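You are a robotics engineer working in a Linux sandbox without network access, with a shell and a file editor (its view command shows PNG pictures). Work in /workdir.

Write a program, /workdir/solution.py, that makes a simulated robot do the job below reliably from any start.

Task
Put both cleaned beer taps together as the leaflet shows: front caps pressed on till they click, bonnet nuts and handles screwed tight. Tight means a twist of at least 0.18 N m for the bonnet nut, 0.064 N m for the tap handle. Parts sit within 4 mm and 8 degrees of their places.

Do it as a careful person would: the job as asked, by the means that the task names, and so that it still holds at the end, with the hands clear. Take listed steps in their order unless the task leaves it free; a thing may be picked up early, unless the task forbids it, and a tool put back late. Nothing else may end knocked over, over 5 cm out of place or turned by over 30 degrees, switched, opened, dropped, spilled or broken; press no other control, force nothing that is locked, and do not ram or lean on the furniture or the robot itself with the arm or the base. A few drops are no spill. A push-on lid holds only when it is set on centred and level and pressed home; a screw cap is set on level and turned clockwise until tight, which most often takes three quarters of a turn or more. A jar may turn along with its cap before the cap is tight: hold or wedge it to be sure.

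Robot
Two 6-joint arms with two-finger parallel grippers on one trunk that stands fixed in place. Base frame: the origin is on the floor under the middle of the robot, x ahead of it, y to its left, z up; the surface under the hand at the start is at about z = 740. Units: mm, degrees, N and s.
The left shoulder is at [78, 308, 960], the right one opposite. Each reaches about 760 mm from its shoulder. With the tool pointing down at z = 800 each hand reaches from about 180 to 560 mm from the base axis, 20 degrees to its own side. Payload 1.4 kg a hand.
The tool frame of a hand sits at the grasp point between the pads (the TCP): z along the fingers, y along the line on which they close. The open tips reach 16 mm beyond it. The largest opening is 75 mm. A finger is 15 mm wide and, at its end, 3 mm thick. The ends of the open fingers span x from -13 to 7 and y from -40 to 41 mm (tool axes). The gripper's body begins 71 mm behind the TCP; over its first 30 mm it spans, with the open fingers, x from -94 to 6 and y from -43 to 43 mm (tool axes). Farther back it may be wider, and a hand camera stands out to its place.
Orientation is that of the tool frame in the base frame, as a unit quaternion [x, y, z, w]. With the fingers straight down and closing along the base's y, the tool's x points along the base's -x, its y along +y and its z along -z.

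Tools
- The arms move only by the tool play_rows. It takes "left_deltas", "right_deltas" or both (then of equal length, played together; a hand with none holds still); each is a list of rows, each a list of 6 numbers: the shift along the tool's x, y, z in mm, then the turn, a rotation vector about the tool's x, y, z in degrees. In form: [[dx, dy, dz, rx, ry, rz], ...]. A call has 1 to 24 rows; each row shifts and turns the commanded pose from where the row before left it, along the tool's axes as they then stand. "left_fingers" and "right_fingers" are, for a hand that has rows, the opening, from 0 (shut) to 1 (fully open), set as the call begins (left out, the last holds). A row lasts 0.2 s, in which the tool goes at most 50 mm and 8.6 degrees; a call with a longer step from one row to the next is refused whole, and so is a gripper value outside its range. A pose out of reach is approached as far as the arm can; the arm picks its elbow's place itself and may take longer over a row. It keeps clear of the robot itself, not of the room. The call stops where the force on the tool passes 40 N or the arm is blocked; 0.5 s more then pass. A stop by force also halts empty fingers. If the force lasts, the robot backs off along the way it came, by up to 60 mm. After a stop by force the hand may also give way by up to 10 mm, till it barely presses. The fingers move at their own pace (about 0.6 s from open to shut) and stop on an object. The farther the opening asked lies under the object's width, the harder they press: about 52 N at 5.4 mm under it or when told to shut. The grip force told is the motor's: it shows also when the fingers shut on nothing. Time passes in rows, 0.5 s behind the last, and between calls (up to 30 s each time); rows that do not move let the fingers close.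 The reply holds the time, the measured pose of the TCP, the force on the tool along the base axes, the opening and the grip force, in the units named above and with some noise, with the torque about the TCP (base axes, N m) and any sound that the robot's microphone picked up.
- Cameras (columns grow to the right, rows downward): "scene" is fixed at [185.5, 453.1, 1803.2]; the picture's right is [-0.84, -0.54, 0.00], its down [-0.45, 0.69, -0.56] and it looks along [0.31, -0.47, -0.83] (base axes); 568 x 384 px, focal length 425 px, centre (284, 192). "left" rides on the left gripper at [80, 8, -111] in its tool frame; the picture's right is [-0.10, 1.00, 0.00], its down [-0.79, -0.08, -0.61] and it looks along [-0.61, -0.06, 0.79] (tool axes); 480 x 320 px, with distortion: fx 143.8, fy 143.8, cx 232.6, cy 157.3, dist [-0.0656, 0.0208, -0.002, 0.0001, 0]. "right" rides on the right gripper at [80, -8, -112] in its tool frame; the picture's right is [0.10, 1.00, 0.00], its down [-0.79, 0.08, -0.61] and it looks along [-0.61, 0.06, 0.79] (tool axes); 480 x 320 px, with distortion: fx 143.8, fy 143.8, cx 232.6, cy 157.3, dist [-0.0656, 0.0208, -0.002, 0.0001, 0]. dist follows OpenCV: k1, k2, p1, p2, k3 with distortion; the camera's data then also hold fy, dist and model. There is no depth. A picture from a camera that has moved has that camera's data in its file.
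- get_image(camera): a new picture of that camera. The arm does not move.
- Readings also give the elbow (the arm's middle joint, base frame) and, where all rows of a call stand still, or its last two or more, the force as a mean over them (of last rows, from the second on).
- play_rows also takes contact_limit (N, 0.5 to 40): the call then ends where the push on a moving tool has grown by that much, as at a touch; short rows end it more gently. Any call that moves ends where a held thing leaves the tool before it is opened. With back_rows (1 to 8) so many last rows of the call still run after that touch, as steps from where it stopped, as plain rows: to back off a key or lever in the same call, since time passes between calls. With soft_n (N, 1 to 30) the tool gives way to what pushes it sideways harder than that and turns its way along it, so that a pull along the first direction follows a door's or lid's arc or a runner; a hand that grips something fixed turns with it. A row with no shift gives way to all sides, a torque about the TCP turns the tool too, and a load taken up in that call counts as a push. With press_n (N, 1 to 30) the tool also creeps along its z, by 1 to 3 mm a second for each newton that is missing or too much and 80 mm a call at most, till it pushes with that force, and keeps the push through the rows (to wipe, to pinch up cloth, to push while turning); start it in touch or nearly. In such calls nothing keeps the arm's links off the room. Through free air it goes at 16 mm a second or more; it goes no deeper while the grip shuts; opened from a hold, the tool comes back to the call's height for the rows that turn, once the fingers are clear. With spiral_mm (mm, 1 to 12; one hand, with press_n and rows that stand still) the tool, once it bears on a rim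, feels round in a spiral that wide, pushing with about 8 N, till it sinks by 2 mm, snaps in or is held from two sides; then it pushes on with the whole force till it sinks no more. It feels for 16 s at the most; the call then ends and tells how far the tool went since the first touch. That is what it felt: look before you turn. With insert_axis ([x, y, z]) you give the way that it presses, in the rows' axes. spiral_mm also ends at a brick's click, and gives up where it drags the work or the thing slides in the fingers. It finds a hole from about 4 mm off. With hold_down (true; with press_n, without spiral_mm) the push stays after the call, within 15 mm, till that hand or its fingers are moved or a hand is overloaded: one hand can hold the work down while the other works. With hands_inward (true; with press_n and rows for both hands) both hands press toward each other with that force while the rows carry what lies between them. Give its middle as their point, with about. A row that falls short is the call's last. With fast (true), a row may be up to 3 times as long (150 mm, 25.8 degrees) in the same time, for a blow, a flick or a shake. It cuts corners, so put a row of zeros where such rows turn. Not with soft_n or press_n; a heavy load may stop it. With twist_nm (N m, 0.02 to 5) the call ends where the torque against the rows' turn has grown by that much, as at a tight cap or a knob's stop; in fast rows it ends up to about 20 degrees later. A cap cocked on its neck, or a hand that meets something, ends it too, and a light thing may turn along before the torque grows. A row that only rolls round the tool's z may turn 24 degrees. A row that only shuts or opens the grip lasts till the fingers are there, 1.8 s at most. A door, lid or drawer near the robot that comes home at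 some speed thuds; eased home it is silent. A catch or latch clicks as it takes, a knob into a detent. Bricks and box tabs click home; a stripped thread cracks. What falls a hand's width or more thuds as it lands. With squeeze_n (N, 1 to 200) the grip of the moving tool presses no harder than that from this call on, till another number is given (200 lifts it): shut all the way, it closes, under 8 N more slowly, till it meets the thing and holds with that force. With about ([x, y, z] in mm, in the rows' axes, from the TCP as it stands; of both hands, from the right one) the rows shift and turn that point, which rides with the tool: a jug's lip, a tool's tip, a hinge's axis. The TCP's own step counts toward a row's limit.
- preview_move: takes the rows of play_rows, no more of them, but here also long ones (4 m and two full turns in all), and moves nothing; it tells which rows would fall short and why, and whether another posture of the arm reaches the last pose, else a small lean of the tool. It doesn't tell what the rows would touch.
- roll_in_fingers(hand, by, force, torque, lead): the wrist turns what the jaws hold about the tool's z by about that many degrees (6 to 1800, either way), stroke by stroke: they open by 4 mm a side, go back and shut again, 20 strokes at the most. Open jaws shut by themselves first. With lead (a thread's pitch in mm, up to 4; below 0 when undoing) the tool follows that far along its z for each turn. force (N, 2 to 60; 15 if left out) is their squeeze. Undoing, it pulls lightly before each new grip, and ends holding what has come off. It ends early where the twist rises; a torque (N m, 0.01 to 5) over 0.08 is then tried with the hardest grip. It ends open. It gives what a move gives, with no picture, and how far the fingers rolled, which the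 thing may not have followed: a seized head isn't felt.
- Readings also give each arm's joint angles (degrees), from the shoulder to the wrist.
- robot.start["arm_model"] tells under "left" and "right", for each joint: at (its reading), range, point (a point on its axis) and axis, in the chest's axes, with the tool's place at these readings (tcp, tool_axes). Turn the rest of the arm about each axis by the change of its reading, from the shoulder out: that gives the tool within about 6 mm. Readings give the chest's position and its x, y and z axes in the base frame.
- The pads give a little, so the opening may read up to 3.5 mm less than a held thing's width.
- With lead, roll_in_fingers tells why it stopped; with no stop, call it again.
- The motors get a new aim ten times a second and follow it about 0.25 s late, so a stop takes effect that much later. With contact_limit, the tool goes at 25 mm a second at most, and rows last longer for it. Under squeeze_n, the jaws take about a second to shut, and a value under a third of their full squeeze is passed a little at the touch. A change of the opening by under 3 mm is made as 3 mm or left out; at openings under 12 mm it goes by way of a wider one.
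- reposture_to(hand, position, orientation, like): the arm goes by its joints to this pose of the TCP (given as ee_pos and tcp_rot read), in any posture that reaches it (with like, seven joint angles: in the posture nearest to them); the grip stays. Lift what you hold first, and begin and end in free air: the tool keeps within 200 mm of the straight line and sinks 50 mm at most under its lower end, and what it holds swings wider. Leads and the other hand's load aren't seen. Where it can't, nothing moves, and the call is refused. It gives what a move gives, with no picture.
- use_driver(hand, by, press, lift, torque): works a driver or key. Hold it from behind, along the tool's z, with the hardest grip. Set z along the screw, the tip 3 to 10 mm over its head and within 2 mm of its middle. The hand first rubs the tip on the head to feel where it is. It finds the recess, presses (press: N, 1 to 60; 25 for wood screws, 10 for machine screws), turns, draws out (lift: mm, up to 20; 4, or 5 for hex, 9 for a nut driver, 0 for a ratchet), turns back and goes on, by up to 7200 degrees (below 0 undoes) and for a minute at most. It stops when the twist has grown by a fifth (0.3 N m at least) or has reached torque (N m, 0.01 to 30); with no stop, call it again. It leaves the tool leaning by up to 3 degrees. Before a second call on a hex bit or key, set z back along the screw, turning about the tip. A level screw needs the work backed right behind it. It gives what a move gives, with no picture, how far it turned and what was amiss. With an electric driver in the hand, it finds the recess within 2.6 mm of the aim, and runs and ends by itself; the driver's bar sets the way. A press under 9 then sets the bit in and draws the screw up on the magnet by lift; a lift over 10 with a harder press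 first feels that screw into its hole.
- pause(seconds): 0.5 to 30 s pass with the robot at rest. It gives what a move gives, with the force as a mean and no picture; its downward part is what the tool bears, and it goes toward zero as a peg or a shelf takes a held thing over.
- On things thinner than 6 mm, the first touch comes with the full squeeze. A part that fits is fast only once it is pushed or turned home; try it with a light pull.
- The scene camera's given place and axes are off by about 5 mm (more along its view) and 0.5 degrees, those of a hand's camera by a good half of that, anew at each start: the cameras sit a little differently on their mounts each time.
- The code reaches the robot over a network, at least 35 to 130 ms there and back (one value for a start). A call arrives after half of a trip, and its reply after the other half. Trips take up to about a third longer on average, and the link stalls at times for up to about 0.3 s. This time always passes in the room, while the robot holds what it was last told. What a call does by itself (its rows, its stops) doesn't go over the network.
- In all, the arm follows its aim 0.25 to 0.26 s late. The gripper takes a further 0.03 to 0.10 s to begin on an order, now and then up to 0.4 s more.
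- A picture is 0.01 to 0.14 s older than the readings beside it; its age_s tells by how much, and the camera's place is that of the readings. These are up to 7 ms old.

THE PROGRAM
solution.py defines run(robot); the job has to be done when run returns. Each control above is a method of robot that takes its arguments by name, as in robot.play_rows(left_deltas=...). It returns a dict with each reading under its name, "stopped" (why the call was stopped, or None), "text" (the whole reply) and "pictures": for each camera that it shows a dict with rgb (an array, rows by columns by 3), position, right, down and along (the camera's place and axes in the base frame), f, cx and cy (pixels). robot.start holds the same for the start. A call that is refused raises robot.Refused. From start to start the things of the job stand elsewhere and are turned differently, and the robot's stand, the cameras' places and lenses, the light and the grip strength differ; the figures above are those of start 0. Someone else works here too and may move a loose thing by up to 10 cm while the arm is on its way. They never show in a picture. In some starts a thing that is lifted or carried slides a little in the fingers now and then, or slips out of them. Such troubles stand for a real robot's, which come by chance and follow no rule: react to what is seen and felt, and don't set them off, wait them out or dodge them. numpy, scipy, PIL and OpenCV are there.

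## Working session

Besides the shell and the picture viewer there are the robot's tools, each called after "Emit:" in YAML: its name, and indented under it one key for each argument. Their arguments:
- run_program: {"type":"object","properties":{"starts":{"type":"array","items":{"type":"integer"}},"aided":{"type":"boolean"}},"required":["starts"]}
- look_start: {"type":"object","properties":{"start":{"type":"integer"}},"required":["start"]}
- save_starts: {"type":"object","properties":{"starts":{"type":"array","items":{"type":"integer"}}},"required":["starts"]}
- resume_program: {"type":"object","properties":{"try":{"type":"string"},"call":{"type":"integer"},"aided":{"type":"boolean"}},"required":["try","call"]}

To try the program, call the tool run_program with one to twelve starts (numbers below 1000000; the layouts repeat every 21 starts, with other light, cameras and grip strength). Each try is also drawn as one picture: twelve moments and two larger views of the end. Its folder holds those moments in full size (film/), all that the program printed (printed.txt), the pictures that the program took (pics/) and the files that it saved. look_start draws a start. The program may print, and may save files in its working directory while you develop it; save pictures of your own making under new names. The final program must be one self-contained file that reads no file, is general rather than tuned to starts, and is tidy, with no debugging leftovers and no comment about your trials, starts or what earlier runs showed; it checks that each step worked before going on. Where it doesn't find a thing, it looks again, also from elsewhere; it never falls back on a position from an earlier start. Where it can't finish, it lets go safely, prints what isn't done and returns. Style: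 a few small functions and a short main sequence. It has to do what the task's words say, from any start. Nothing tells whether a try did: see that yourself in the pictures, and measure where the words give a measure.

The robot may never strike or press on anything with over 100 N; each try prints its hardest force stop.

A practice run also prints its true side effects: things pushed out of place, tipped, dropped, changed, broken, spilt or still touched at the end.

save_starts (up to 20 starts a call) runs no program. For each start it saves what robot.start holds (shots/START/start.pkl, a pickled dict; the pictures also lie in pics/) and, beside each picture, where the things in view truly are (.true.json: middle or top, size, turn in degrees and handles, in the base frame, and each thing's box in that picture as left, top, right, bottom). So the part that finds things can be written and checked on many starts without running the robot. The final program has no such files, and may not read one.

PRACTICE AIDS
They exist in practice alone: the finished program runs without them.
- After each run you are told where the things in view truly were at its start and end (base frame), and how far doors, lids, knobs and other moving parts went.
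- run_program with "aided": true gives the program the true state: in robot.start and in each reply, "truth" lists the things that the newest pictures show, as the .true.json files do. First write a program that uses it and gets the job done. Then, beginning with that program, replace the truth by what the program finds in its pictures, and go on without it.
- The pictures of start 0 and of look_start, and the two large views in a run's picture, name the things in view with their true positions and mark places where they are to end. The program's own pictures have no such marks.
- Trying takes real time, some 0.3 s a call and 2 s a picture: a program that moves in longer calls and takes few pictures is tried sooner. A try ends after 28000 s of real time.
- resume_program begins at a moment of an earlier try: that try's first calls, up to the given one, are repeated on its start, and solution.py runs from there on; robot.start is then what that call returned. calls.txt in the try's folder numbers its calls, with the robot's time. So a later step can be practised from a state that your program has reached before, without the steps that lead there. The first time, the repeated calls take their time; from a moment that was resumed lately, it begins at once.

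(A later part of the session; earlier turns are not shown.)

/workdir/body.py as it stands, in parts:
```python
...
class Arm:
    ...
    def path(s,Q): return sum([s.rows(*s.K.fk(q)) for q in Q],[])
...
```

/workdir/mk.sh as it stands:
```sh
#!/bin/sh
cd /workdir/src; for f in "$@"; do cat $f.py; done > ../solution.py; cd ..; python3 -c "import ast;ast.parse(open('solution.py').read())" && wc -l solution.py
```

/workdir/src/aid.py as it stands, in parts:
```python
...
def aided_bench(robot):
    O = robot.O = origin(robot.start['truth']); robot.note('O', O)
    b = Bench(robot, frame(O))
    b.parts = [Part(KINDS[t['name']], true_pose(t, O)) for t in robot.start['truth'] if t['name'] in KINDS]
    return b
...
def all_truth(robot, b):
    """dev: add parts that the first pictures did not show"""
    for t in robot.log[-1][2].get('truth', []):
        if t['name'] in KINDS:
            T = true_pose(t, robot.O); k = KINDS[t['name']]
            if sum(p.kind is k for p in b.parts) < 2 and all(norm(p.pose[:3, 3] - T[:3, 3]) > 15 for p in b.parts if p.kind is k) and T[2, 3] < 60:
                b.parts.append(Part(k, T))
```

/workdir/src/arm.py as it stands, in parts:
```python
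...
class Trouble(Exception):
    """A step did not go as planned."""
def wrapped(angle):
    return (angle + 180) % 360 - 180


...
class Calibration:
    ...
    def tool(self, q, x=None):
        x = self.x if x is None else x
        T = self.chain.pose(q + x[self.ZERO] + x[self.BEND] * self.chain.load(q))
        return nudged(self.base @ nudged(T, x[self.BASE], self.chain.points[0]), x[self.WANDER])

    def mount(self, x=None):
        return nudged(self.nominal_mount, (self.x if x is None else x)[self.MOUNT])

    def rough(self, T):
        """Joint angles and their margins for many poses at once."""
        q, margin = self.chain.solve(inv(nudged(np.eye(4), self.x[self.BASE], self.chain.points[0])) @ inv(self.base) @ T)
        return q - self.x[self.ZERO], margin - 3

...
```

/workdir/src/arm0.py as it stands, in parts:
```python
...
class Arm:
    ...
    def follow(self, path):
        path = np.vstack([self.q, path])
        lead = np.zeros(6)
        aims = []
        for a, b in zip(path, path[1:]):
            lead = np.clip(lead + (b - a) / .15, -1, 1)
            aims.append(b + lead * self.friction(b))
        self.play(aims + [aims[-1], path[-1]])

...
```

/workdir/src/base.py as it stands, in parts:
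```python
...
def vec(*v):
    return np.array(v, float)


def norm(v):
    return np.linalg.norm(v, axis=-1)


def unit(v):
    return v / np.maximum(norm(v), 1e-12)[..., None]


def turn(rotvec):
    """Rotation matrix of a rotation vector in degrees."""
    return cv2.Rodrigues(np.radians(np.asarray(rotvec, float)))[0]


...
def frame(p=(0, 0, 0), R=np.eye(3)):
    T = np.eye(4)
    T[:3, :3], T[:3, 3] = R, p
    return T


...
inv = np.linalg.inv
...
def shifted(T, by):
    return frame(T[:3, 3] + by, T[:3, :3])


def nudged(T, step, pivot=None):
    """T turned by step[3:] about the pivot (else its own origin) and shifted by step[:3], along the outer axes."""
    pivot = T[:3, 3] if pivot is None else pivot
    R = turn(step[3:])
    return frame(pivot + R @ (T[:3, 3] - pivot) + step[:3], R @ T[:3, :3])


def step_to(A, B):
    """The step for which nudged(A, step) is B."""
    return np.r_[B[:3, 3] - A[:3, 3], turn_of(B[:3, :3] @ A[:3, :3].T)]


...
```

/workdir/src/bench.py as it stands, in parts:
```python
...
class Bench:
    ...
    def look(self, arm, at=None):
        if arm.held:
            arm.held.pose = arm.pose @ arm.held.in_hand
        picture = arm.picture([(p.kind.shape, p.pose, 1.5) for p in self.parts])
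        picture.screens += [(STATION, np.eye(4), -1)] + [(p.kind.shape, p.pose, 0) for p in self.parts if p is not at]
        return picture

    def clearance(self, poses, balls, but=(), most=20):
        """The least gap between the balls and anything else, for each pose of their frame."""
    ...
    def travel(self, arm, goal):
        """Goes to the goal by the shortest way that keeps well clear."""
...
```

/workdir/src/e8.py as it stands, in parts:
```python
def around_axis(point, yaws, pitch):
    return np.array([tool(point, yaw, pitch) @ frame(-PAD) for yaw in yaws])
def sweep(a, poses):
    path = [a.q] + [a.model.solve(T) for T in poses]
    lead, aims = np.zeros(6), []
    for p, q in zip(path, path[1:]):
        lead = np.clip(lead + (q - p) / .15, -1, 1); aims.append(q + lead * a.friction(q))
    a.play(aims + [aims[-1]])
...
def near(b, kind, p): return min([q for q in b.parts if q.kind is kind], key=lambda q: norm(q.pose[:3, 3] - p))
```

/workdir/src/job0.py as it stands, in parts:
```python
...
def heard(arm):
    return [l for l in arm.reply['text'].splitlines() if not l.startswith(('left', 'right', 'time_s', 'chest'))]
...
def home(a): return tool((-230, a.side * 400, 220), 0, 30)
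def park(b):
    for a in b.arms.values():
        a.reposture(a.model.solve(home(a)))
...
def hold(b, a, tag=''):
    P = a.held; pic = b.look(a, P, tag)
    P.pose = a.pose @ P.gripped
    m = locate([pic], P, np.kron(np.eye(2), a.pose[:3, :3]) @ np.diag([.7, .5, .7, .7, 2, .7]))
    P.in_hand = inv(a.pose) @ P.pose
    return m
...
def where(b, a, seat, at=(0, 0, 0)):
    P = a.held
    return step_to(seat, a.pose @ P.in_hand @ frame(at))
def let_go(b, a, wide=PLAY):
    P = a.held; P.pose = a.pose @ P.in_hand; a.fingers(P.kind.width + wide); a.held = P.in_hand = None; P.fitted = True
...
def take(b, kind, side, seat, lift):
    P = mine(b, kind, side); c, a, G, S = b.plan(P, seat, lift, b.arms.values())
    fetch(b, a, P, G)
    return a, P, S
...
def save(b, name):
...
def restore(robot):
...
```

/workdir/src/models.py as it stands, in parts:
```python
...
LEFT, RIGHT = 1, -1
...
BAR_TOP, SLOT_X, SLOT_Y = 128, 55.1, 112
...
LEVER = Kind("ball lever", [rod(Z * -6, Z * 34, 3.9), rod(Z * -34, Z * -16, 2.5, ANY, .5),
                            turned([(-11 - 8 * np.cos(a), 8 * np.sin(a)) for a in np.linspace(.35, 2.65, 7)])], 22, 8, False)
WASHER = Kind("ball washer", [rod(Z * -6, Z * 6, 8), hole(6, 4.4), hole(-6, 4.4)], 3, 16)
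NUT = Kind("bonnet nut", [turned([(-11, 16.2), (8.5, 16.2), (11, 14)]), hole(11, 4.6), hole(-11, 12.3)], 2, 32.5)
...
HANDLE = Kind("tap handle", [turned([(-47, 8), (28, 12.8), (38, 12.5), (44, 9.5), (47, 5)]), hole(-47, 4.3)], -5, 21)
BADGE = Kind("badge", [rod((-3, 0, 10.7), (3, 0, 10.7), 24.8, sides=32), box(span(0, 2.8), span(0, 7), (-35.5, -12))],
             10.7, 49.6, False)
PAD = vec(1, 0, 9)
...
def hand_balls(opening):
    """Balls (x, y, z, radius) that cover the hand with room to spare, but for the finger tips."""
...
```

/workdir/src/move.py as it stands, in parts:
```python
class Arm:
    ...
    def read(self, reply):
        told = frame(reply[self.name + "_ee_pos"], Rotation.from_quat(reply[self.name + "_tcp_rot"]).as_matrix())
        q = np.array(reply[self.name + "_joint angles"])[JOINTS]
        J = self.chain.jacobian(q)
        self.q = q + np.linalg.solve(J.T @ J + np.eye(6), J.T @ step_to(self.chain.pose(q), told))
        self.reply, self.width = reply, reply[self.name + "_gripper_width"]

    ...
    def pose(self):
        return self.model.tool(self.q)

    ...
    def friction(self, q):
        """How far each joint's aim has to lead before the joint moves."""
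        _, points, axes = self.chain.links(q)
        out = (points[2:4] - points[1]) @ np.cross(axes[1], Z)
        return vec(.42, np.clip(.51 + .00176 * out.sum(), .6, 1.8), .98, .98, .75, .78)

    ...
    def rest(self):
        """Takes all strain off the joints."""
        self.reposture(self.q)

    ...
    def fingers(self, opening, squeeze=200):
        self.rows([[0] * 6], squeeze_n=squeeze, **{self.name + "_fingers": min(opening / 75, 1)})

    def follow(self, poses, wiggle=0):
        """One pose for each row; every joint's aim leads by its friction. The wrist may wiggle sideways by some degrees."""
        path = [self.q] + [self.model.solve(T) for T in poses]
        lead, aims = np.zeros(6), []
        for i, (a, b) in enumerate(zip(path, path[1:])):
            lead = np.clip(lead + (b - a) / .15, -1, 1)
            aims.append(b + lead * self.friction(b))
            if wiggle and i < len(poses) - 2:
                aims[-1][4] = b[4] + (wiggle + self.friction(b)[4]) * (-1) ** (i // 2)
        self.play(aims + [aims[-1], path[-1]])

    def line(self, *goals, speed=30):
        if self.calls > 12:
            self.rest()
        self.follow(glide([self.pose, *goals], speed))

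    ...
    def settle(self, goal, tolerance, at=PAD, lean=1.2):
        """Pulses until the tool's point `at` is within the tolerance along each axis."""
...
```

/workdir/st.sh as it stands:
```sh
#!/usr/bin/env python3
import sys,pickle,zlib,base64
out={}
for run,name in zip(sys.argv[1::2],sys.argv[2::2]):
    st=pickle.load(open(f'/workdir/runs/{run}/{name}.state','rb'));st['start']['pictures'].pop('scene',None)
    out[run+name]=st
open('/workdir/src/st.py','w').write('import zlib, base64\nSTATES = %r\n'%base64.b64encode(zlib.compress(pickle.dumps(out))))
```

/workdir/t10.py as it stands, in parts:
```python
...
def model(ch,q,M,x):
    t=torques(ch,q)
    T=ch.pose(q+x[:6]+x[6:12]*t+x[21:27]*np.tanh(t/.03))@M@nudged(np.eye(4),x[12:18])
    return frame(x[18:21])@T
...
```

Emit:
resume_program:
  try: "021_start1"
  call: 416
  aided: true

```text
start 1: the program ran to its end; ended at 885 s after 152 calls; force stops 0; side effects: tap collar0 is still touched; picture: runs/022_start1/film.png
truly, at the start (base frame, mm): valve piston middle [375.0, 410.0, 767.0], turned -90.0 degrees; ball lever middle [445.0, 410.0, 788.0], turned -90.0 degrees; brass collar middle [416.0, 85.0, 746.0], turned 18.0 degrees; beer badge middle [517.0, 310.0, 787.0], turned -90.0 degrees; valve piston middle [375.0, -190.0, 767.0], turned -90.0 degrees; ball lever middle [445.0, -190.0, 788.0], turned -90.0 degrees; ball washer middle [382.0, -304.0, 756.0], turned 84.0 degrees; brass collar middle [488.0, -78.0, 749.0], turned -104.0 degrees; water badge middle [517.0, -290.0, 787.0], turned -90.0 degrees; front cap middle [379.0, 302.0, 763.0], turned -81.0 degrees; bonnet nut middle [471.0, 300.0, 761.0], turned -76.0 degrees; tap handle middle [506.0, 385.0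, 761.0], turned -19.0 degrees; front cap middle [358.0, -226.0, 763.0], turned -84.0 degrees; bonnet nut middle [446.0, -259.0, 761.0], turned -142.0 degrees; tap handle middle [517.0, -190.0, 797.0], turned -90.0 degrees
truly, at the end (base frame, mm): ball lever middle [506.0, 108.0, 870.0], turned -90.0 degrees; brass collar middle [505.0, 108.0, 915.0], turned 14.0 degrees; beer badge middle [517.0, 310.0, 787.0], turned -90.0 degrees; valve piston middle [375.0, -190.0, 767.0], turned -90.0 degrees; ball lever middle [445.0, -190.0, 788.0], turned -90.0 degrees; ball washer middle [382.0, -304.0, 756.0], turned 84.0 degrees; brass collar middle [488.0, -78.0, 749.0], turned -104.0 degrees; water badge middle [517.0, -290.0, 787.0], turned -90.0 degrees; front cap middle [473.0, 108.0, 840.0], turned -90.0 degrees; bonnet nut middle [505.0, 108.0, 869.0], turned -120.0 degrees; tap handle middle [506.0, 385.0, 761.0], turned -19.0 degrees; front cap middle [358.0, -226.0, 763.0], turned -84.0 degrees; bonnet nut middle [446.0, -259.0, 761.0], turned -142.0 degrees; tap handle middle [517.0, -190.0, 797.0], turned -90.0 degrees
from 021_start1collarup
-8 2.5 0 2.4 OK  [-2.4 2.1 1.8] [0.6 1.3 -2.5] [0.4 1.5 -11.5]
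-16 2.5 0 2.4 OK  [-2.4 2.3 2.1] [0.8 0.6 -3.4] [0.7 1.3 -10.7]
-9 2.5 0.3 2.4 OK  [-3.1 2.6 2.4] [0.5 -0.4 -4.7] [0.5 0.7 -10.3]
-16 2.5 0.3 2.4 OK  [-2.1 2.1 2.3] [0.9 -0.1 -3.9] [0.9 -0.1 -10.6]
-8 2.5 0 -2.4 OK  [-2.4 -1.8 2.6] [0.2 -1.1 -1.8] [0.1 -0.6 -10.6]
-16 2.5 0 -2.4 OK  [-2.5 -2.9 2.1] [0.8 -1.8 -4.3] [0.6 -1.6 -10.8]
-9 2.5 0.3 -2.4 OK  [-2.8 -2.1 2.2] [1.0 -1.1 -5.0] [0.4 -1.5 -10.6]
-16 2.5 0.3 -2.4 OK  [-2.8 -2.0 2.4] [1.1 -1.1 -4.2] [0.7 -1.1 -10.4]
-8 2.5 0 3.3 OK  [-2.7 3.6 2.5] [0.6 0.7 -6.7] [0.8 1.3 -11.8]
-16 2.5 0 3.3 OK  [-2.9 3.3 2.2] [0.6 1.9 -2.1] [1.3 1.0 -11.1]
-9 2.5 0.3 3.3 OK  [-2.4 3.4 1.9] [0.8 0.4 -2.7] [0.6 1.0 -10.3]
-16 2.5 0.3 3.3 no  [-3.3 3.5 1.8] [0.6 2.8 -0.2] [2.5 1.6 -2.6]
-8 2.5 0 -3.3 OK  [-2.9 -3.2 2.7] [0.6 -1.0 -1.9] [0.2 -0.9 -10.3]
-16 2.5 0 -3.3 OK  [-3.2 -3.0 1.8] [1.0 -1.9 -4.8] [0.3 -1.4 -11.5]
-9 2.5 0.3 -3.3 OK  [-2.6 -3.6 3.2] [0.8 -2.2 -4.2] [0.5 -1.7 -10.6]
-16 2.5 0.3 -3.3 OK  [-2.3 -2.6 2.5] [0.6 -3.1 -1.9] [1.0 -2.3 -11.2]
real 483 cpu 6
```

```bash
cd /workdir; export OMP_NUM_THREADS=1 OPENBLAS_NUM_THREADS=1
python3 - <<'E'
s=open('src/move.py').read()
s=s.replace('''    def follow(self, poses, wiggle=0):
        """One pose for each row; every joint's aim leads by its friction. The wrist may wiggle sideways by some degrees."""''','''    def follow(self, poses):
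        """One pose for each row; every joint's aim leads by its friction."""''')
s=s.replace('''        for i, (a, b) in enumerate(zip(path, path[1:])):''','''        for a, b in zip(path, path[1:]):''')
s=s.replace('''            if wiggle and i < len(poses) - 2:
                aims[-1][4] = b[4] + (wiggle + self.friction(b)[4]) * (-1) ** (i // 2)
''','')
open('src/move.py','w').write(s)
E
cat > src/e9.py <<'E'
def between(*keys):
    return [a + (b - a) * (i + 1) / n for a, n, b in zip(keys[::2], keys[1::2], keys[2::2]) for i in range(n)]
def mate3(b, a, mouth, face, lean, off, depth, repeat=1, watch=None, tries=5):
    P = a.held; face = Z * face; out = mouth[:3, 2]
    z = (mouth @ inv(P.in_hand))[:3, 2]; slide = unit(z - out * (out @ z)); side = np.cross(out, slide)
    at = lambda d, s=0, l=0: nudged(mouth, np.r_[slide * s - out * d, side * l]) @ frame(-face)
    hand = lambda *k: at(*k) @ inv(P.in_hand)
    loc = lambda w: fmt([w[:3] @ slide, w[:3] @ side, w[:3] @ out])
    b.travel(a, hand(-22, -off, lean))
    for n in range(tries):
        hold(b, a, 'near'); a.rest(); a.line(hand(-5, -off, lean), speed=8)
        e, i, m = aim(b, a, at(-3, -off, lean), .8 + .6 * abs(out), face); t = tr(b, P); est = fmt(P.pose[:3, 3])
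        a.follow([hand(*k) for k in between(vec(-3, -off, lean), 3, vec(0, -off, lean), 18, vec(7, 0, lean), 14, vec(depth, 0, 0))]); w = where(b, a, mouth, face); s = heard(a)
        hold(b, a, 'mated')
        say(' mate', fmt(e[:3]), i, f'{m.support:.2f}', est, t, '|', loc(w), s, fmt(P.pose[:3, 3]), tr(b, P), tr(b, watch) if watch else '')
        if -w[:3] @ out > 3 and norm(w[:3] - out * (w[:3] @ out)) < 4:
            repeat -= 1
            if not repeat: return True
        a.line(shifted(a.pose, out * (9 - w[:3] @ out)), speed=8)
    raise Trouble('not mated')
def main(robot):
    b = restore(robot); a = b.arms[LEFT]; a.rest(); P = a.held; L = near(b, LEVER, (0, 58, 133))
    R = (a.pose @ P.in_hand)[:3, :3]; R = turn(np.degrees(np.cross(R[:, 2], Z))) @ R
    mouth = frame((.5, 58, 164), R)
    mate3(b, a, mouth, -6, -8, 2.5, 13)
    for d in (20, 28):
        a.line(mouth @ frame(Z * (6 - d)) @ inv(P.in_hand), speed=4); s = heard(a); hold(b, a, 'down'); say(d, fmt(P.pose[:3, 3]), tr(b, P), tr(b, L), s)
    a.rest(); let_go(b, a); a.line(shifted(a.pose, vec(-30, 0, 20)), speed=15); b.look(a, P, 'done'); say(tr(b, P), tr(b, L)); save(b, 'collar')
    HANDLE.grip = -20; HANDLE.width = 19.5
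    a, P, S = take(b, HANDLE, RIGHT, frame((0, 58, 205)), 20)
    mouth = frame((.5, 58, 164), S[:3, :3])
    mate3(b, a, mouth, -47, -8, 2.5, 10, 2, L)
    save(b, 'handleon')
    a.line(mouth @ frame(Z * (47 - 14)) @ inv(P.in_hand), speed=4); hold(b, a, 'down'); say(fmt(P.pose[:3, 3]), tr(b, P), tr(b, L))
    a.rest(); let_go(b, a); b.look(a, P, 'done'); say(tr(b, P), tr(b, L), a.name, fmt(a.pose[:3, 2], 2)); save(b, 'handle')
E
./mk.sh base vision models arm move bench rec aid st job0 e8 e9
```

```text
986 solution.py
```

Emit:
resume_program:
  try: "021_start1"
  call: 416
  aided: true

```text
start 1: the program ran to its end; ended at 735 s after 116 calls; force stops 0; side effects: none; picture: runs/023_start1/film.png
truly, at the start (base frame, mm): valve piston middle [375.0, 410.0, 767.0], turned -90.0 degrees; ball lever middle [445.0, 410.0, 788.0], turned -90.0 degrees; brass collar middle [416.0, 85.0, 746.0], turned 18.0 degrees; beer badge middle [517.0, 310.0, 787.0], turned -90.0 degrees; valve piston middle [375.0, -190.0, 767.0], turned -90.0 degrees; ball lever middle [445.0, -190.0, 788.0], turned -90.0 degrees; ball washer middle [382.0, -304.0, 756.0], turned 84.0 degrees; brass collar middle [488.0, -78.0, 749.0], turned -104.0 degrees; water badge middle [517.0, -290.0, 787.0], turned -90.0 degrees; front cap middle [379.0, 302.0, 763.0], turned -81.0 degrees; bonnet nut middle [471.0, 300.0, 761.0], turned -76.0 degrees; tap handle middle [506.0, 385.0, 761.0], turned -19.0 degrees; front cap middle [358.0, -226.0, 763.0], turned -84.0 degrees; bonnet nut middle [446.0, -259.0, 761.0], turned -142.0 degrees; tap handle middle [517.0, -190.0, 797.0], turned -90.0 degrees
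truly, at the end (base frame, mm): ball lever middle [506.0, 108.0, 870.0], turned -90.0 degrees; brass collar middle [506.0, 108.0, 886.0], turned 10.0 degrees; beer badge middle [517.0, 310.0, 787.0], turned -90.0 degrees; valve piston middle [375.0, -190.0, 767.0], turned -90.0 degrees; ball lever middle [445.0, -190.0, 788.0], turned -90.0 degrees; ball washer middle [382.0, -304.0, 756.0], turned 84.0 degrees; brass collar middle [488.0, -78.0, 749.0], turned -104.0 degrees; water badge middle [517.0, -290.0, 787.0], turned -90.0 degrees; front cap middle [473.0, 108.0, 840.0], turned -90.0 degrees; bonnet nut middle [505.0, 108.0, 869.0], turned -120.0 degrees; tap handle middle [506.0, 385.0, 761.0], turned -19.0 degrees; front cap middle [358.0, -226.0, 763.0], turned -84.0 degrees; bonnet nut middle [446.0, -259.0, 761.0], turned -142.0 degrees; tap handle middle [506.0, 108.0, 945.0], turned -112.0 degrees
from 021_start1collarup
 mate [-0.5 0.2 -0.3] 1 0.63 [-2.8 59.9 172.6] [-4 60 172] y10 t6 | [0.8 1.5 -13.4] [] [1.4 58.4 157.1] [1 59 157] y10 t1 
20 [1.4 57.7 149.7] [0 58 150] y10 t1 [1 58 130] y-90 t0 []
28 [1.7 57.7 145.9] [1 58 146] y10 t0 [1 58 130] y-90 t0 []
[1 58 146] y10 t0 [1 58 130] y-90 t0
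SAVED collar call 435 t None
tap handle right loc [1.2 1.9 -0.9 -0.6 0.3 0.0] 0.75 w 20.5 G err [0.6 0.0 -0.0 -0.5 -0.9 0.0]
 mate [0.8 -1.0 1.0] 1 0.55 [-5.6 51.1 214.5] [-8 49 215] y-110 t8 | [3.9 0.6 -7.2] [] [3.0 59.6 203.7] [0 58 205] y-111 t0 [1 58 130] y-90 t0
 mate [2.7 3.4 1.0] 3 0.60 [-5.8 53.5 214.0] [-11 47 214] y-110 t9 | [5.0 1.8 -7.9] [] [3.3 59.9 203.7] [1 58 205] y-111 t0 [1 58 130] y-90 t0
 mate [0.2 0.1 -0.8] 1 0.67 [-5.0 53.8 213.0] [-8 52 214] y-110 t9 | [5.8 -0.1 -6.9] [] [3.9 61.9 203.0] [1 58 205] y-111 t0 [1 58 130] y-90 t0
 mate [-0.1 0.0 -0.5] 1 0.64 [-6.1 52.3 213.1] [-10 50 214] y-111 t9 | [3.0 0.2 -5.8] [] [2.1 59.2 205.6] [-1 57 207] y-111 t2 [1 58 130] y-90 t0
SAVED handleon call 527 t None
[3.3 62.1 202.8] [0 58 205] y-112 t0 [1 58 130] y-90 t0
[1 58 205] y-112 t0 [1 58 130] y-90 t0 right [0.58 0.47 -0.66]
SAVED handle call 532 t None
real 335 cpu 5
```

```bash
cd /workdir; export OMP_NUM_THREADS=1 OPENBLAS_NUM_THREADS=1
cat > src/e10.py <<'E'
def stroke2(b, a, P, point, yaws, pitch, squeeze, parts=1, also=None):
    poses = around_axis(point, yaws, pitch)
    a.settle(poses[0], 2, lean=3); a.rest()
    a.fingers(0, squeeze); w = a.width; f = a.reply[a.name + '_finger_force']; out = ''
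    for piece in np.array_split(poses[1:], parts):
        try: sweep(a, piece)
        except Trouble as t: out += 'STOP'; break
        out += f" {a.reply[a.name + '_wrist_torque'][2]} w{a.width}{heard(a) or ''}"
    e = step_to(poses[-1] @ frame(PAD), a.pose @ frame(PAD))
    a.fingers(P.kind.width + 14)
    a.follow(poses[::-1]); b.look(a, P)
    t = tr(b, P)
    say(w, f, out, fmt(e[:3]), t, tr(b, also) if also else '')
    return t
def main(robot):
    b = restore(robot); a = b.arms[RIGHT]; P = near(b, HANDLE, (0, 58, 200)); L = near(b, LEVER, (0, 58, 133)); P.pose = frame((0, 58, 203))
    point = vec(.5, 58, 183); yaws = np.linspace(85, -5, 13)
    a.rest(); a.line(around_axis(point, [40], 55)[0]); a.follow(around_axis(point, np.linspace(40, 85, 8), 55)); b.look(a, P)
    last = None
    for n in range(22):
        t = stroke2(b, a, P, point, yaws, 55, 10, 1, L); y = float(t.split('y')[1].split()[0])
        if last is not None and abs(wrapped(y - last)) < 60 and n > 3: break
        last = y
        if n > 5: save(b, f'h{n}')
    save(b, 'htight')
E
./st.sh 023_start1 handle; ./mk.sh base vision models arm move bench rec aid st job0 e8 e9 e10
```

```text
1011 solution.py
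```

Emit:
resume_program:
  try: "023_start1"
  call: 532
  aided: true

```text
start 1: the program ran to its end; ended at 951 s after 125 calls; force stops 0; side effects: none; picture: runs/024_start1/film.png
truly, at the start (base frame, mm): valve piston middle [375.0, 410.0, 767.0], turned -90.0 degrees; ball lever middle [445.0, 410.0, 788.0], turned -90.0 degrees; brass collar middle [416.0, 85.0, 746.0], turned 18.0 degrees; beer badge middle [517.0, 310.0, 787.0], turned -90.0 degrees; valve piston middle [375.0, -190.0, 767.0], turned -90.0 degrees; ball lever middle [445.0, -190.0, 788.0], turned -90.0 degrees; ball washer middle [382.0, -304.0, 756.0], turned 84.0 degrees; brass collar middle [488.0, -78.0, 749.0], turned -104.0 degrees; water badge middle [517.0, -290.0, 787.0], turned -90.0 degrees; front cap middle [379.0, 302.0, 763.0], turned -81.0 degrees; bonnet nut middle [471.0, 300.0, 761.0], turned -76.0 degrees; tap handle middle [506.0, 385.0, 761.0], turned -19.0 degrees; front cap middle [358.0, -226.0, 763.0], turned -84.0 degrees; bonnet nut middle [446.0, -259.0, 761.0], turned -142.0 degrees; tap handle middle [517.0, -190.0, 797.0], turned -90.0 degrees
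truly, at the end (base frame, mm): ball lever middle [506.0, 108.0, 870.0], turned -90.0 degrees; brass collar middle [506.0, 108.0, 886.0], turned 10.0 degrees; beer badge middle [517.0, 310.0, 787.0], turned -90.0 degrees; valve piston middle [375.0, -190.0, 767.0], turned -90.0 degrees; ball lever middle [445.0, -190.0, 788.0], turned -90.0 degrees; ball washer middle [382.0, -304.0, 756.0], turned 84.0 degrees; brass collar middle [488.0, -78.0, 749.0], turned -104.0 degrees; water badge middle [517.0, -290.0, 787.0], turned -90.0 degrees; front cap middle [473.0, 108.0, 840.0], turned -90.0 degrees; bonnet nut middle [505.0, 108.0, 869.0], turned -120.0 degrees; tap handle middle [506.0, 385.0, 761.0], turned -19.0 degrees; front cap middle [358.0, -226.0, 763.0], turned -84.0 degrees; bonnet nut middle [446.0, -259.0, 761.0], turned -142.0 degrees; tap handle middle [506.0, 108.0, 940.0], turned -110.0 degrees
from 023_start1handle
20.9 9.7  0.08 w20.9 [-1.9 0.5 -2.6] [1 58 205] y160 t0 [1 58 130] y-90 t0
21.3 7.6  0.04 w21.3 [-0.9 0.8 -0.8] [1 58 204] y71 t0 [1 58 130] y-90 t0
21.3 18.5  0.07 w21.3 [-0.6 0.9 -0.1] [1 58 204] y-18 t0 [1 58 130] y-90 t0
21.3 10.3  0.06 w21.3 [-1.4 1.7 0.4] [1 58 204] y-103 t0 [1 58 130] y-90 t0
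21.7 6.7  0.12 w21.7 [-1.2 0.7 -0.7] [1 58 203] y169 t0 [1 58 130] y-90 t0
21.7 11.5  0.06 w21.7 [-1.5 0.8 -2.1] [1 58 203] y80 t0 [1 58 130] y-90 t0
22.0 7.9  0.11 w22.0 [-1.3 1.4 -0.9] [1 58 203] y-7 t0 [1 58 130] y-90 t0
SAVED h6 call 583 t None
22.0 10.1  0.07 w22.0 [-1.2 1.1 -0.6] [1 58 203] y-96 t0 [1 58 130] y-90 t0
SAVED h7 call 590 t None
22.0 12.1  0.11 w22.0 [-1.7 1.1 -0.3] [1 58 202] y176 t0 [1 58 130] y-90 t0
SAVED h8 call 597 t None
22.4 10.9  0.08 w22.0 [0.0 0.7 0.7] [1 58 202] y87 t0 [1 58 130] y-90 t0
SAVED h9 call 604 t None
22.0 9.3  0.05 w22.0 [-1.1 1.0 -1.6] [1 58 202] y-1 t0 [1 58 130] y-90 t0
SAVED h10 call 612 t None
22.0 9.9  0.08 w22.0 [-1.1 0.5 -0.9] [1 58 201] y-90 t0 [1 58 130] y-90 t0
SAVED h11 call 621 t None
21.7 8.4  0.08 w21.7 [-0.7 0.4 -3.6] [1 58 201] y-178 t0 [1 58 130] y-90 t0
SAVED h12 call 629 t None
22.0 6.6  0.09 w22.0 [-1.4 0.6 0.9] [1 58 201] y95 t0 [1 58 130] y-90 t0
SAVED h13 call 635 t None
21.7 11.1  0.11 w21.7 [-1.0 0.4 -1.6] [1 58 200] y7 t0 [1 58 130] y-90 t0
SAVED h14 call 643 t None
21.3 13.4  0.09 w21.3 [-2.2 0.6 -2.1] [1 58 200] y-81 t0 [1 58 130] y-90 t0
SAVED h15 call 650 t None
22.0 7.6  0.09 w21.7 [4.3 1.7 0.0] [1 58 200] y-110 t0 [1 58 130] y-90 t0
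SAVED htight call 657 t None
real 408 cpu 4
```

```bash
cd /workdir; export OMP_NUM_THREADS=1 OPENBLAS_NUM_THREADS=1
python3 - <<'E'
s=open('src/e10.py').read()
s=s[:s.index('def main')]+'''def main(robot):
    b = restore(robot); a = b.arms[RIGHT]; P = near(b, HANDLE, (0, 58, 200)); L = near(b, LEVER, (0, 58, 133)); P.pose = frame((0, 58, 200))
    point = vec(.5, 58, 183); yaws = np.linspace(65, 35, 7)
    a.rest(); a.follow(around_axis(point, np.linspace(85, 65, 4), 55)); b.look(a, P)
    for sq in (10, 15, 20, 25, 32, 40, 200, 200):
        stroke2(b, a, P, point, yaws, 55, sq, 3, L)
'''
open('src/e10.py','w').write(s)
E
./st.sh 024_start1 htight; ./mk.sh base vision models arm move bench rec aid st job0 e8 e9 e10
```

```text
1006 solution.py
```

Emit:
resume_program:
  try: "024_start1"
  call: 657
  aided: true

```text
start 1: the program ran to its end; ended at 1053 s after 85 calls; force stops 0; side effects: none; picture: runs/025_start1/film.png
truly, at the start (base frame, mm): valve piston middle [375.0, 410.0, 767.0], turned -90.0 degrees; ball lever middle [445.0, 410.0, 788.0], turned -90.0 degrees; brass collar middle [416.0, 85.0, 746.0], turned 18.0 degrees; beer badge middle [517.0, 310.0, 787.0], turned -90.0 degrees; valve piston middle [375.0, -190.0, 767.0], turned -90.0 degrees; ball lever middle [445.0, -190.0, 788.0], turned -90.0 degrees; ball washer middle [382.0, -304.0, 756.0], turned 84.0 degrees; brass collar middle [488.0, -78.0, 749.0], turned -104.0 degrees; water badge middle [517.0, -290.0, 787.0], turned -90.0 degrees; front cap middle [379.0, 302.0, 763.0], turned -81.0 degrees; bonnet nut middle [471.0, 300.0, 761.0], turned -76.0 degrees; tap handle middle [506.0, 385.0, 761.0], turned -19.0 degrees; front cap middle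 [358.0, -226.0, 763.0], turned -84.0 degrees; bonnet nut middle [446.0, -259.0, 761.0], turned -142.0 degrees; tap handle middle [517.0, -190.0, 797.0], turned -90.0 degrees
truly, at the end (base frame, mm): brass collar middle [506.0, 108.0, 886.0], turned 10.0 degrees; beer badge middle [517.0, 310.0, 787.0], turned -90.0 degrees; valve piston middle [375.0, -190.0, 767.0], turned -90.0 degrees; ball lever middle [445.0, -190.0, 788.0], turned -90.0 degrees; ball washer middle [382.0, -304.0, 756.0], turned 84.0 degrees; brass collar middle [488.0, -78.0, 749.0], turned -104.0 degrees; water badge middle [517.0, -290.0, 787.0], turned -90.0 degrees; front cap middle [473.0, 108.0, 840.0], turned -90.0 degrees; bonnet nut middle [505.0, 108.0, 869.0], turned -120.0 degrees; tap handle middle [506.0, 385.0, 761.0], turned -19.0 degrees; front cap middle [358.0, -226.0, 763.0], turned -84.0 degrees; bonnet nut middle [446.0, -259.0, 761.0], turned -142.0 degrees; tap handle middle [506.0, 108.0, 940.0], turned -111.0 degrees
from 024_start1htight
22.0 10.5  0.22 w21.7 0.12 w22.0 0.18 w21.7 [-2.0 0.1 -1.7] [1 58 200] y-110 t0 [-60 -240 48] y-90 t0
22.0 10.6  0.23 w21.7 0.17 w22.0 0.15 w22.0 [-1.3 -0.8 -0.2] [1 58 200] y-110 t0 [-60 -240 48] y-90 t0
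22.0 19.4  0.31 w21.7 0.44 w22.0 0.24 w22.0 [-0.5 0.6 1.2] [1 58 200] y-110 t0 [-60 -240 48] y-90 t0
21.7 23.4  0.38 w21.7 0.53 w21.7 0.31 w21.7 [-1.7 0.2 0.2] [1 58 200] y-110 t0 [-60 -240 48] y-90 t0
21.3 28.4  0.43 w21.3 0.68 w21.7 0.33 w21.3 [-1.6 -0.5 -0.9] [1 58 200] y-110 t0 [-60 -240 48] y-90 t0
21.7 36.3  0.5 w21.3 0.81 w21.7 0.39 w21.7 [-1.5 -0.4 -0.5] [1 58 200] y-110 t0 [-60 -240 48] y-90 t0
21.7 50.2  0.63 w21.3 1.09 w21.3 0.6 w22.0 [0.6 2.2 -0.1] [1 58 200] y-111 t0 [-60 -240 48] y-90 t0
21.7 50.2  0.62 w21.3 1.08 w21.7 0.85 w21.7 [3.2 5.1 1.1] [1 58 200] y-111 t0 [-60 -240 48] y-90 t0
real 170 cpu 3
```

```bash
cd /workdir; export OMP_NUM_THREADS=1 OPENBLAS_NUM_THREADS=1
python3 - <<'E'
s=open('src/e10.py').read()
s=s[:s.index('def main')]+'''def badge(b, side):
    a, P, S = take(b, BADGE, side, frame((SLOT_X, side * SLOT_Y, 150)), 22)
    mouth = frame((SLOT_X, side * SLOT_Y, BAR_TOP), S[:3, :3]); say(fmt(P.in_hand[:3, :3], 2))
    mate3(b, a, mouth, -35.5, 8, 2.2, 13, 2)
    for d in (20, 27):
        a.line(mouth @ frame(Z * (35.5 - d)) @ inv(P.in_hand), speed=4); s = heard(a); hold(b, a, 'down'); say(d, fmt(P.pose[:3, 3]), tr(b, P), s)
    a.rest(); let_go(b, a); a.line(shifted(a.pose, vec(-30, 0, 30)), speed=15); b.look(a, P, 'done'); say(tr(b, P)); save(b, f'badge{side}')
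def main(robot):
    b = restore(robot); a = b.arms[RIGHT]; P = near(b, HANDLE, (0, 58, 200)); N = near(b, NUT, (0, 58, 133)); P.pose = frame((0, 58, 200))
    a.rest(); a.line(a.pose @ frame(-Z * 50)); b.travel(a, home(a)); a = b.arms[LEFT]
    point = vec(0, 58, 131); yaws = np.linspace(0, -30, 7); T = around_axis(point, yaws, 55)[0]
    a.rest(); a.fingers(46); b.travel(a, T @ frame(-Z * 50)); b.look(a, N); a.line(T, speed=15); b.look(a, N); say(tr(b, N))
    for sq in (25, 40, 200):
        stroke2(b, a, N, point, yaws, 55, sq, 3)
    a.line(a.pose @ frame(-Z * 50)); save(b, 'left')
    badge(b, LEFT); badge(b, RIGHT)
'''
open('src/e10.py','w').write(s)
E
./mk.sh base vision models arm move bench rec aid st job0 e8 e9 e10
```

```text
1016 solution.py
```

Emit:
resume_program:
  try: "024_start1"
  call: 657
  aided: true

```text
start 1: the program ran to its end; ended at 1015 s after 50 calls; force stops 0; side effects: tap badge0 is still touched; picture: runs/026_start1/film.png
truly, at the start (base frame, mm): valve piston middle [375.0, 410.0, 767.0], turned -90.0 degrees; ball lever middle [445.0, 410.0, 788.0], turned -90.0 degrees; brass collar middle [416.0, 85.0, 746.0], turned 18.0 degrees; beer badge middle [517.0, 310.0, 787.0], turned -90.0 degrees; valve piston middle [375.0, -190.0, 767.0], turned -90.0 degrees; ball lever middle [445.0, -190.0, 788.0], turned -90.0 degrees; ball washer middle [382.0, -304.0, 756.0], turned 84.0 degrees; brass collar middle [488.0, -78.0, 749.0], turned -104.0 degrees; water badge middle [517.0, -290.0, 787.0], turned -90.0 degrees; front cap middle [379.0, 302.0, 763.0], turned -81.0 degrees; bonnet nut middle [471.0, 300.0, 761.0], turned -76.0 degrees; tap handle middle [506.0, 385.0, 761.0], turned -19.0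 degrees; front cap middle [358.0, -226.0, 763.0], turned -84.0 degrees; bonnet nut middle [446.0, -259.0, 761.0], turned -142.0 degrees; tap handle middle [517.0, -190.0, 797.0], turned -90.0 degrees
truly, at the end (base frame, mm): brass collar middle [506.0, 108.0, 886.0], turned 0.0 degrees; beer badge middle [517.0, 309.0, 837.0], turned -90.0 degrees; valve piston middle [375.0, -190.0, 767.0], turned -90.0 degrees; ball lever middle [445.0, -190.0, 788.0], turned -90.0 degrees; ball washer middle [382.0, -304.0, 756.0], turned 84.0 degrees; brass collar middle [488.0, -78.0, 749.0], turned -104.0 degrees; water badge middle [517.0, -290.0, 787.0], turned -90.0 degrees; front cap middle [473.0, 108.0, 840.0], turned -90.0 degrees; bonnet nut middle [505.0, 108.0, 869.0], turned -130.0 degrees; tap handle middle [506.0, 385.0, 761.0], turned -19.0 degrees; front cap middle [358.0, -226.0, 763.0], turned -84.0 degrees; bonnet nut middle [446.0, -259.0, 761.0], turned -142.0 degrees; tap handle middle [506.0, 108.0, 940.0], turned -110.0 degrees
from 024_start1htight
[0 58 129] y-120 t0
32.3 23.1  0.27 w31.9 0.53 w31.5 0.45 w32.3 [-0.2 0.7 0.9] [0 58 129] y-121 t0 
31.9 37.7  0.36 w31.5 0.69 w31.5 0.65 w31.9 [-0.2 0.9 0.7] [0 58 129] y-125 t0 
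31.5 50.3  0.41 w31.9 0.45 w31.2 0.91 w31.2 [2.1 0.4 1.6] [0 58 129] y-130 t0 
SAVED left call 693 t 999.0
badge left loc [0.5 -0.2 0.9 -0.0 -0.6 -0.2] 0.72 w 48.6 G err [0.0 0.0 0.6 -0.1 -0.4 0.0]
[-0.94 -0.00 -0.34 -0.00 1.00 -0.00 0.34 -0.00 -0.94]
Traceback (most recent call last):
  File "solution.py", line 770, in run
    try: main(R)
         ~~~~^^^
  File "solution.py", line 1016, in main
    badge(b, LEFT); badge(b, RIGHT)
    ~~~~~^^^^^^^^^
  File "solution.py", line 1004, in badge
    mate3(b, a, mouth, -35.5, 8, 2.2, 13, 2)
    ~~~~~^^^^^^^^^^^^^^^^^^^^^^^^^^^^^^^^^^^
  File "solution.py", line 960, in mate3
    b.travel(a, hand(-22, -off, lean))
    ~~~~~~~~^^^^^^^^^^^^^^^^^^^^^^^^^^
  File "solution.py", line 713, in travel
    raise Trouble("no clear way")
<run_path>.Trouble: no clear way
real 101 cpu 3
```

```bash
cd /workdir; export OMP_NUM_THREADS=1 OPENBLAS_NUM_THREADS=1
cat > src/e11.py <<'E'
VIEWS = np.array([tool((0, 0, 0), yaw, pitch) for yaw in range(-75, 76, 15) for pitch in range(-10, 51, 10)])
def viewpoint(b, a, point, distance):
    poses = VIEWS.copy()
    poses[:, :3, 3] = point - poses[:, :3, :3] @ (a.model.mount()[:3, 3] + distance * vec(-.14, 0, 1))
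    q, margin = a.model.rough(poses)
    gap = b.clearance(poses, hand_balls(75))
    cost = np.where((margin > 2) & (gap > 15), 5 * (1 + poses[:, 2, 2]) + 3 / margin.clip(1) + ((q[:, 4] - 90) / 60) ** 2 + (q[:, 5] / 60) ** 2, np.inf)
    return poses[cost.argmin()], cost.min()
def main(robot):
    b = aided_bench(robot); park(b)
    robot.get_image(camera='scene'); all_truth(robot, b)
    for side, a in b.arms.items():
        b.look(a, None, 'home')
        for x, y in ((-140, 400), (20, 400), (-60, 280), (40, 130), (-140, 110)):
            T, c = viewpoint(b, a, vec(x, side * y, 0), 260)
            try: b.travel(a, T); b.look(a, None, 'survey')
            except Trouble as t: say(side, x, y, t, c)
        b.travel(a, home(a))
    say([(p.kind.name, fmt(p.pose[:3, 3], 0), fmt(p.pose[2, 2])) for p in b.parts if p.kind is WASHER], len(b.parts))
E
./mk.sh base vision models arm move bench rec aid job0 e11
```

```text
929 solution.py
```

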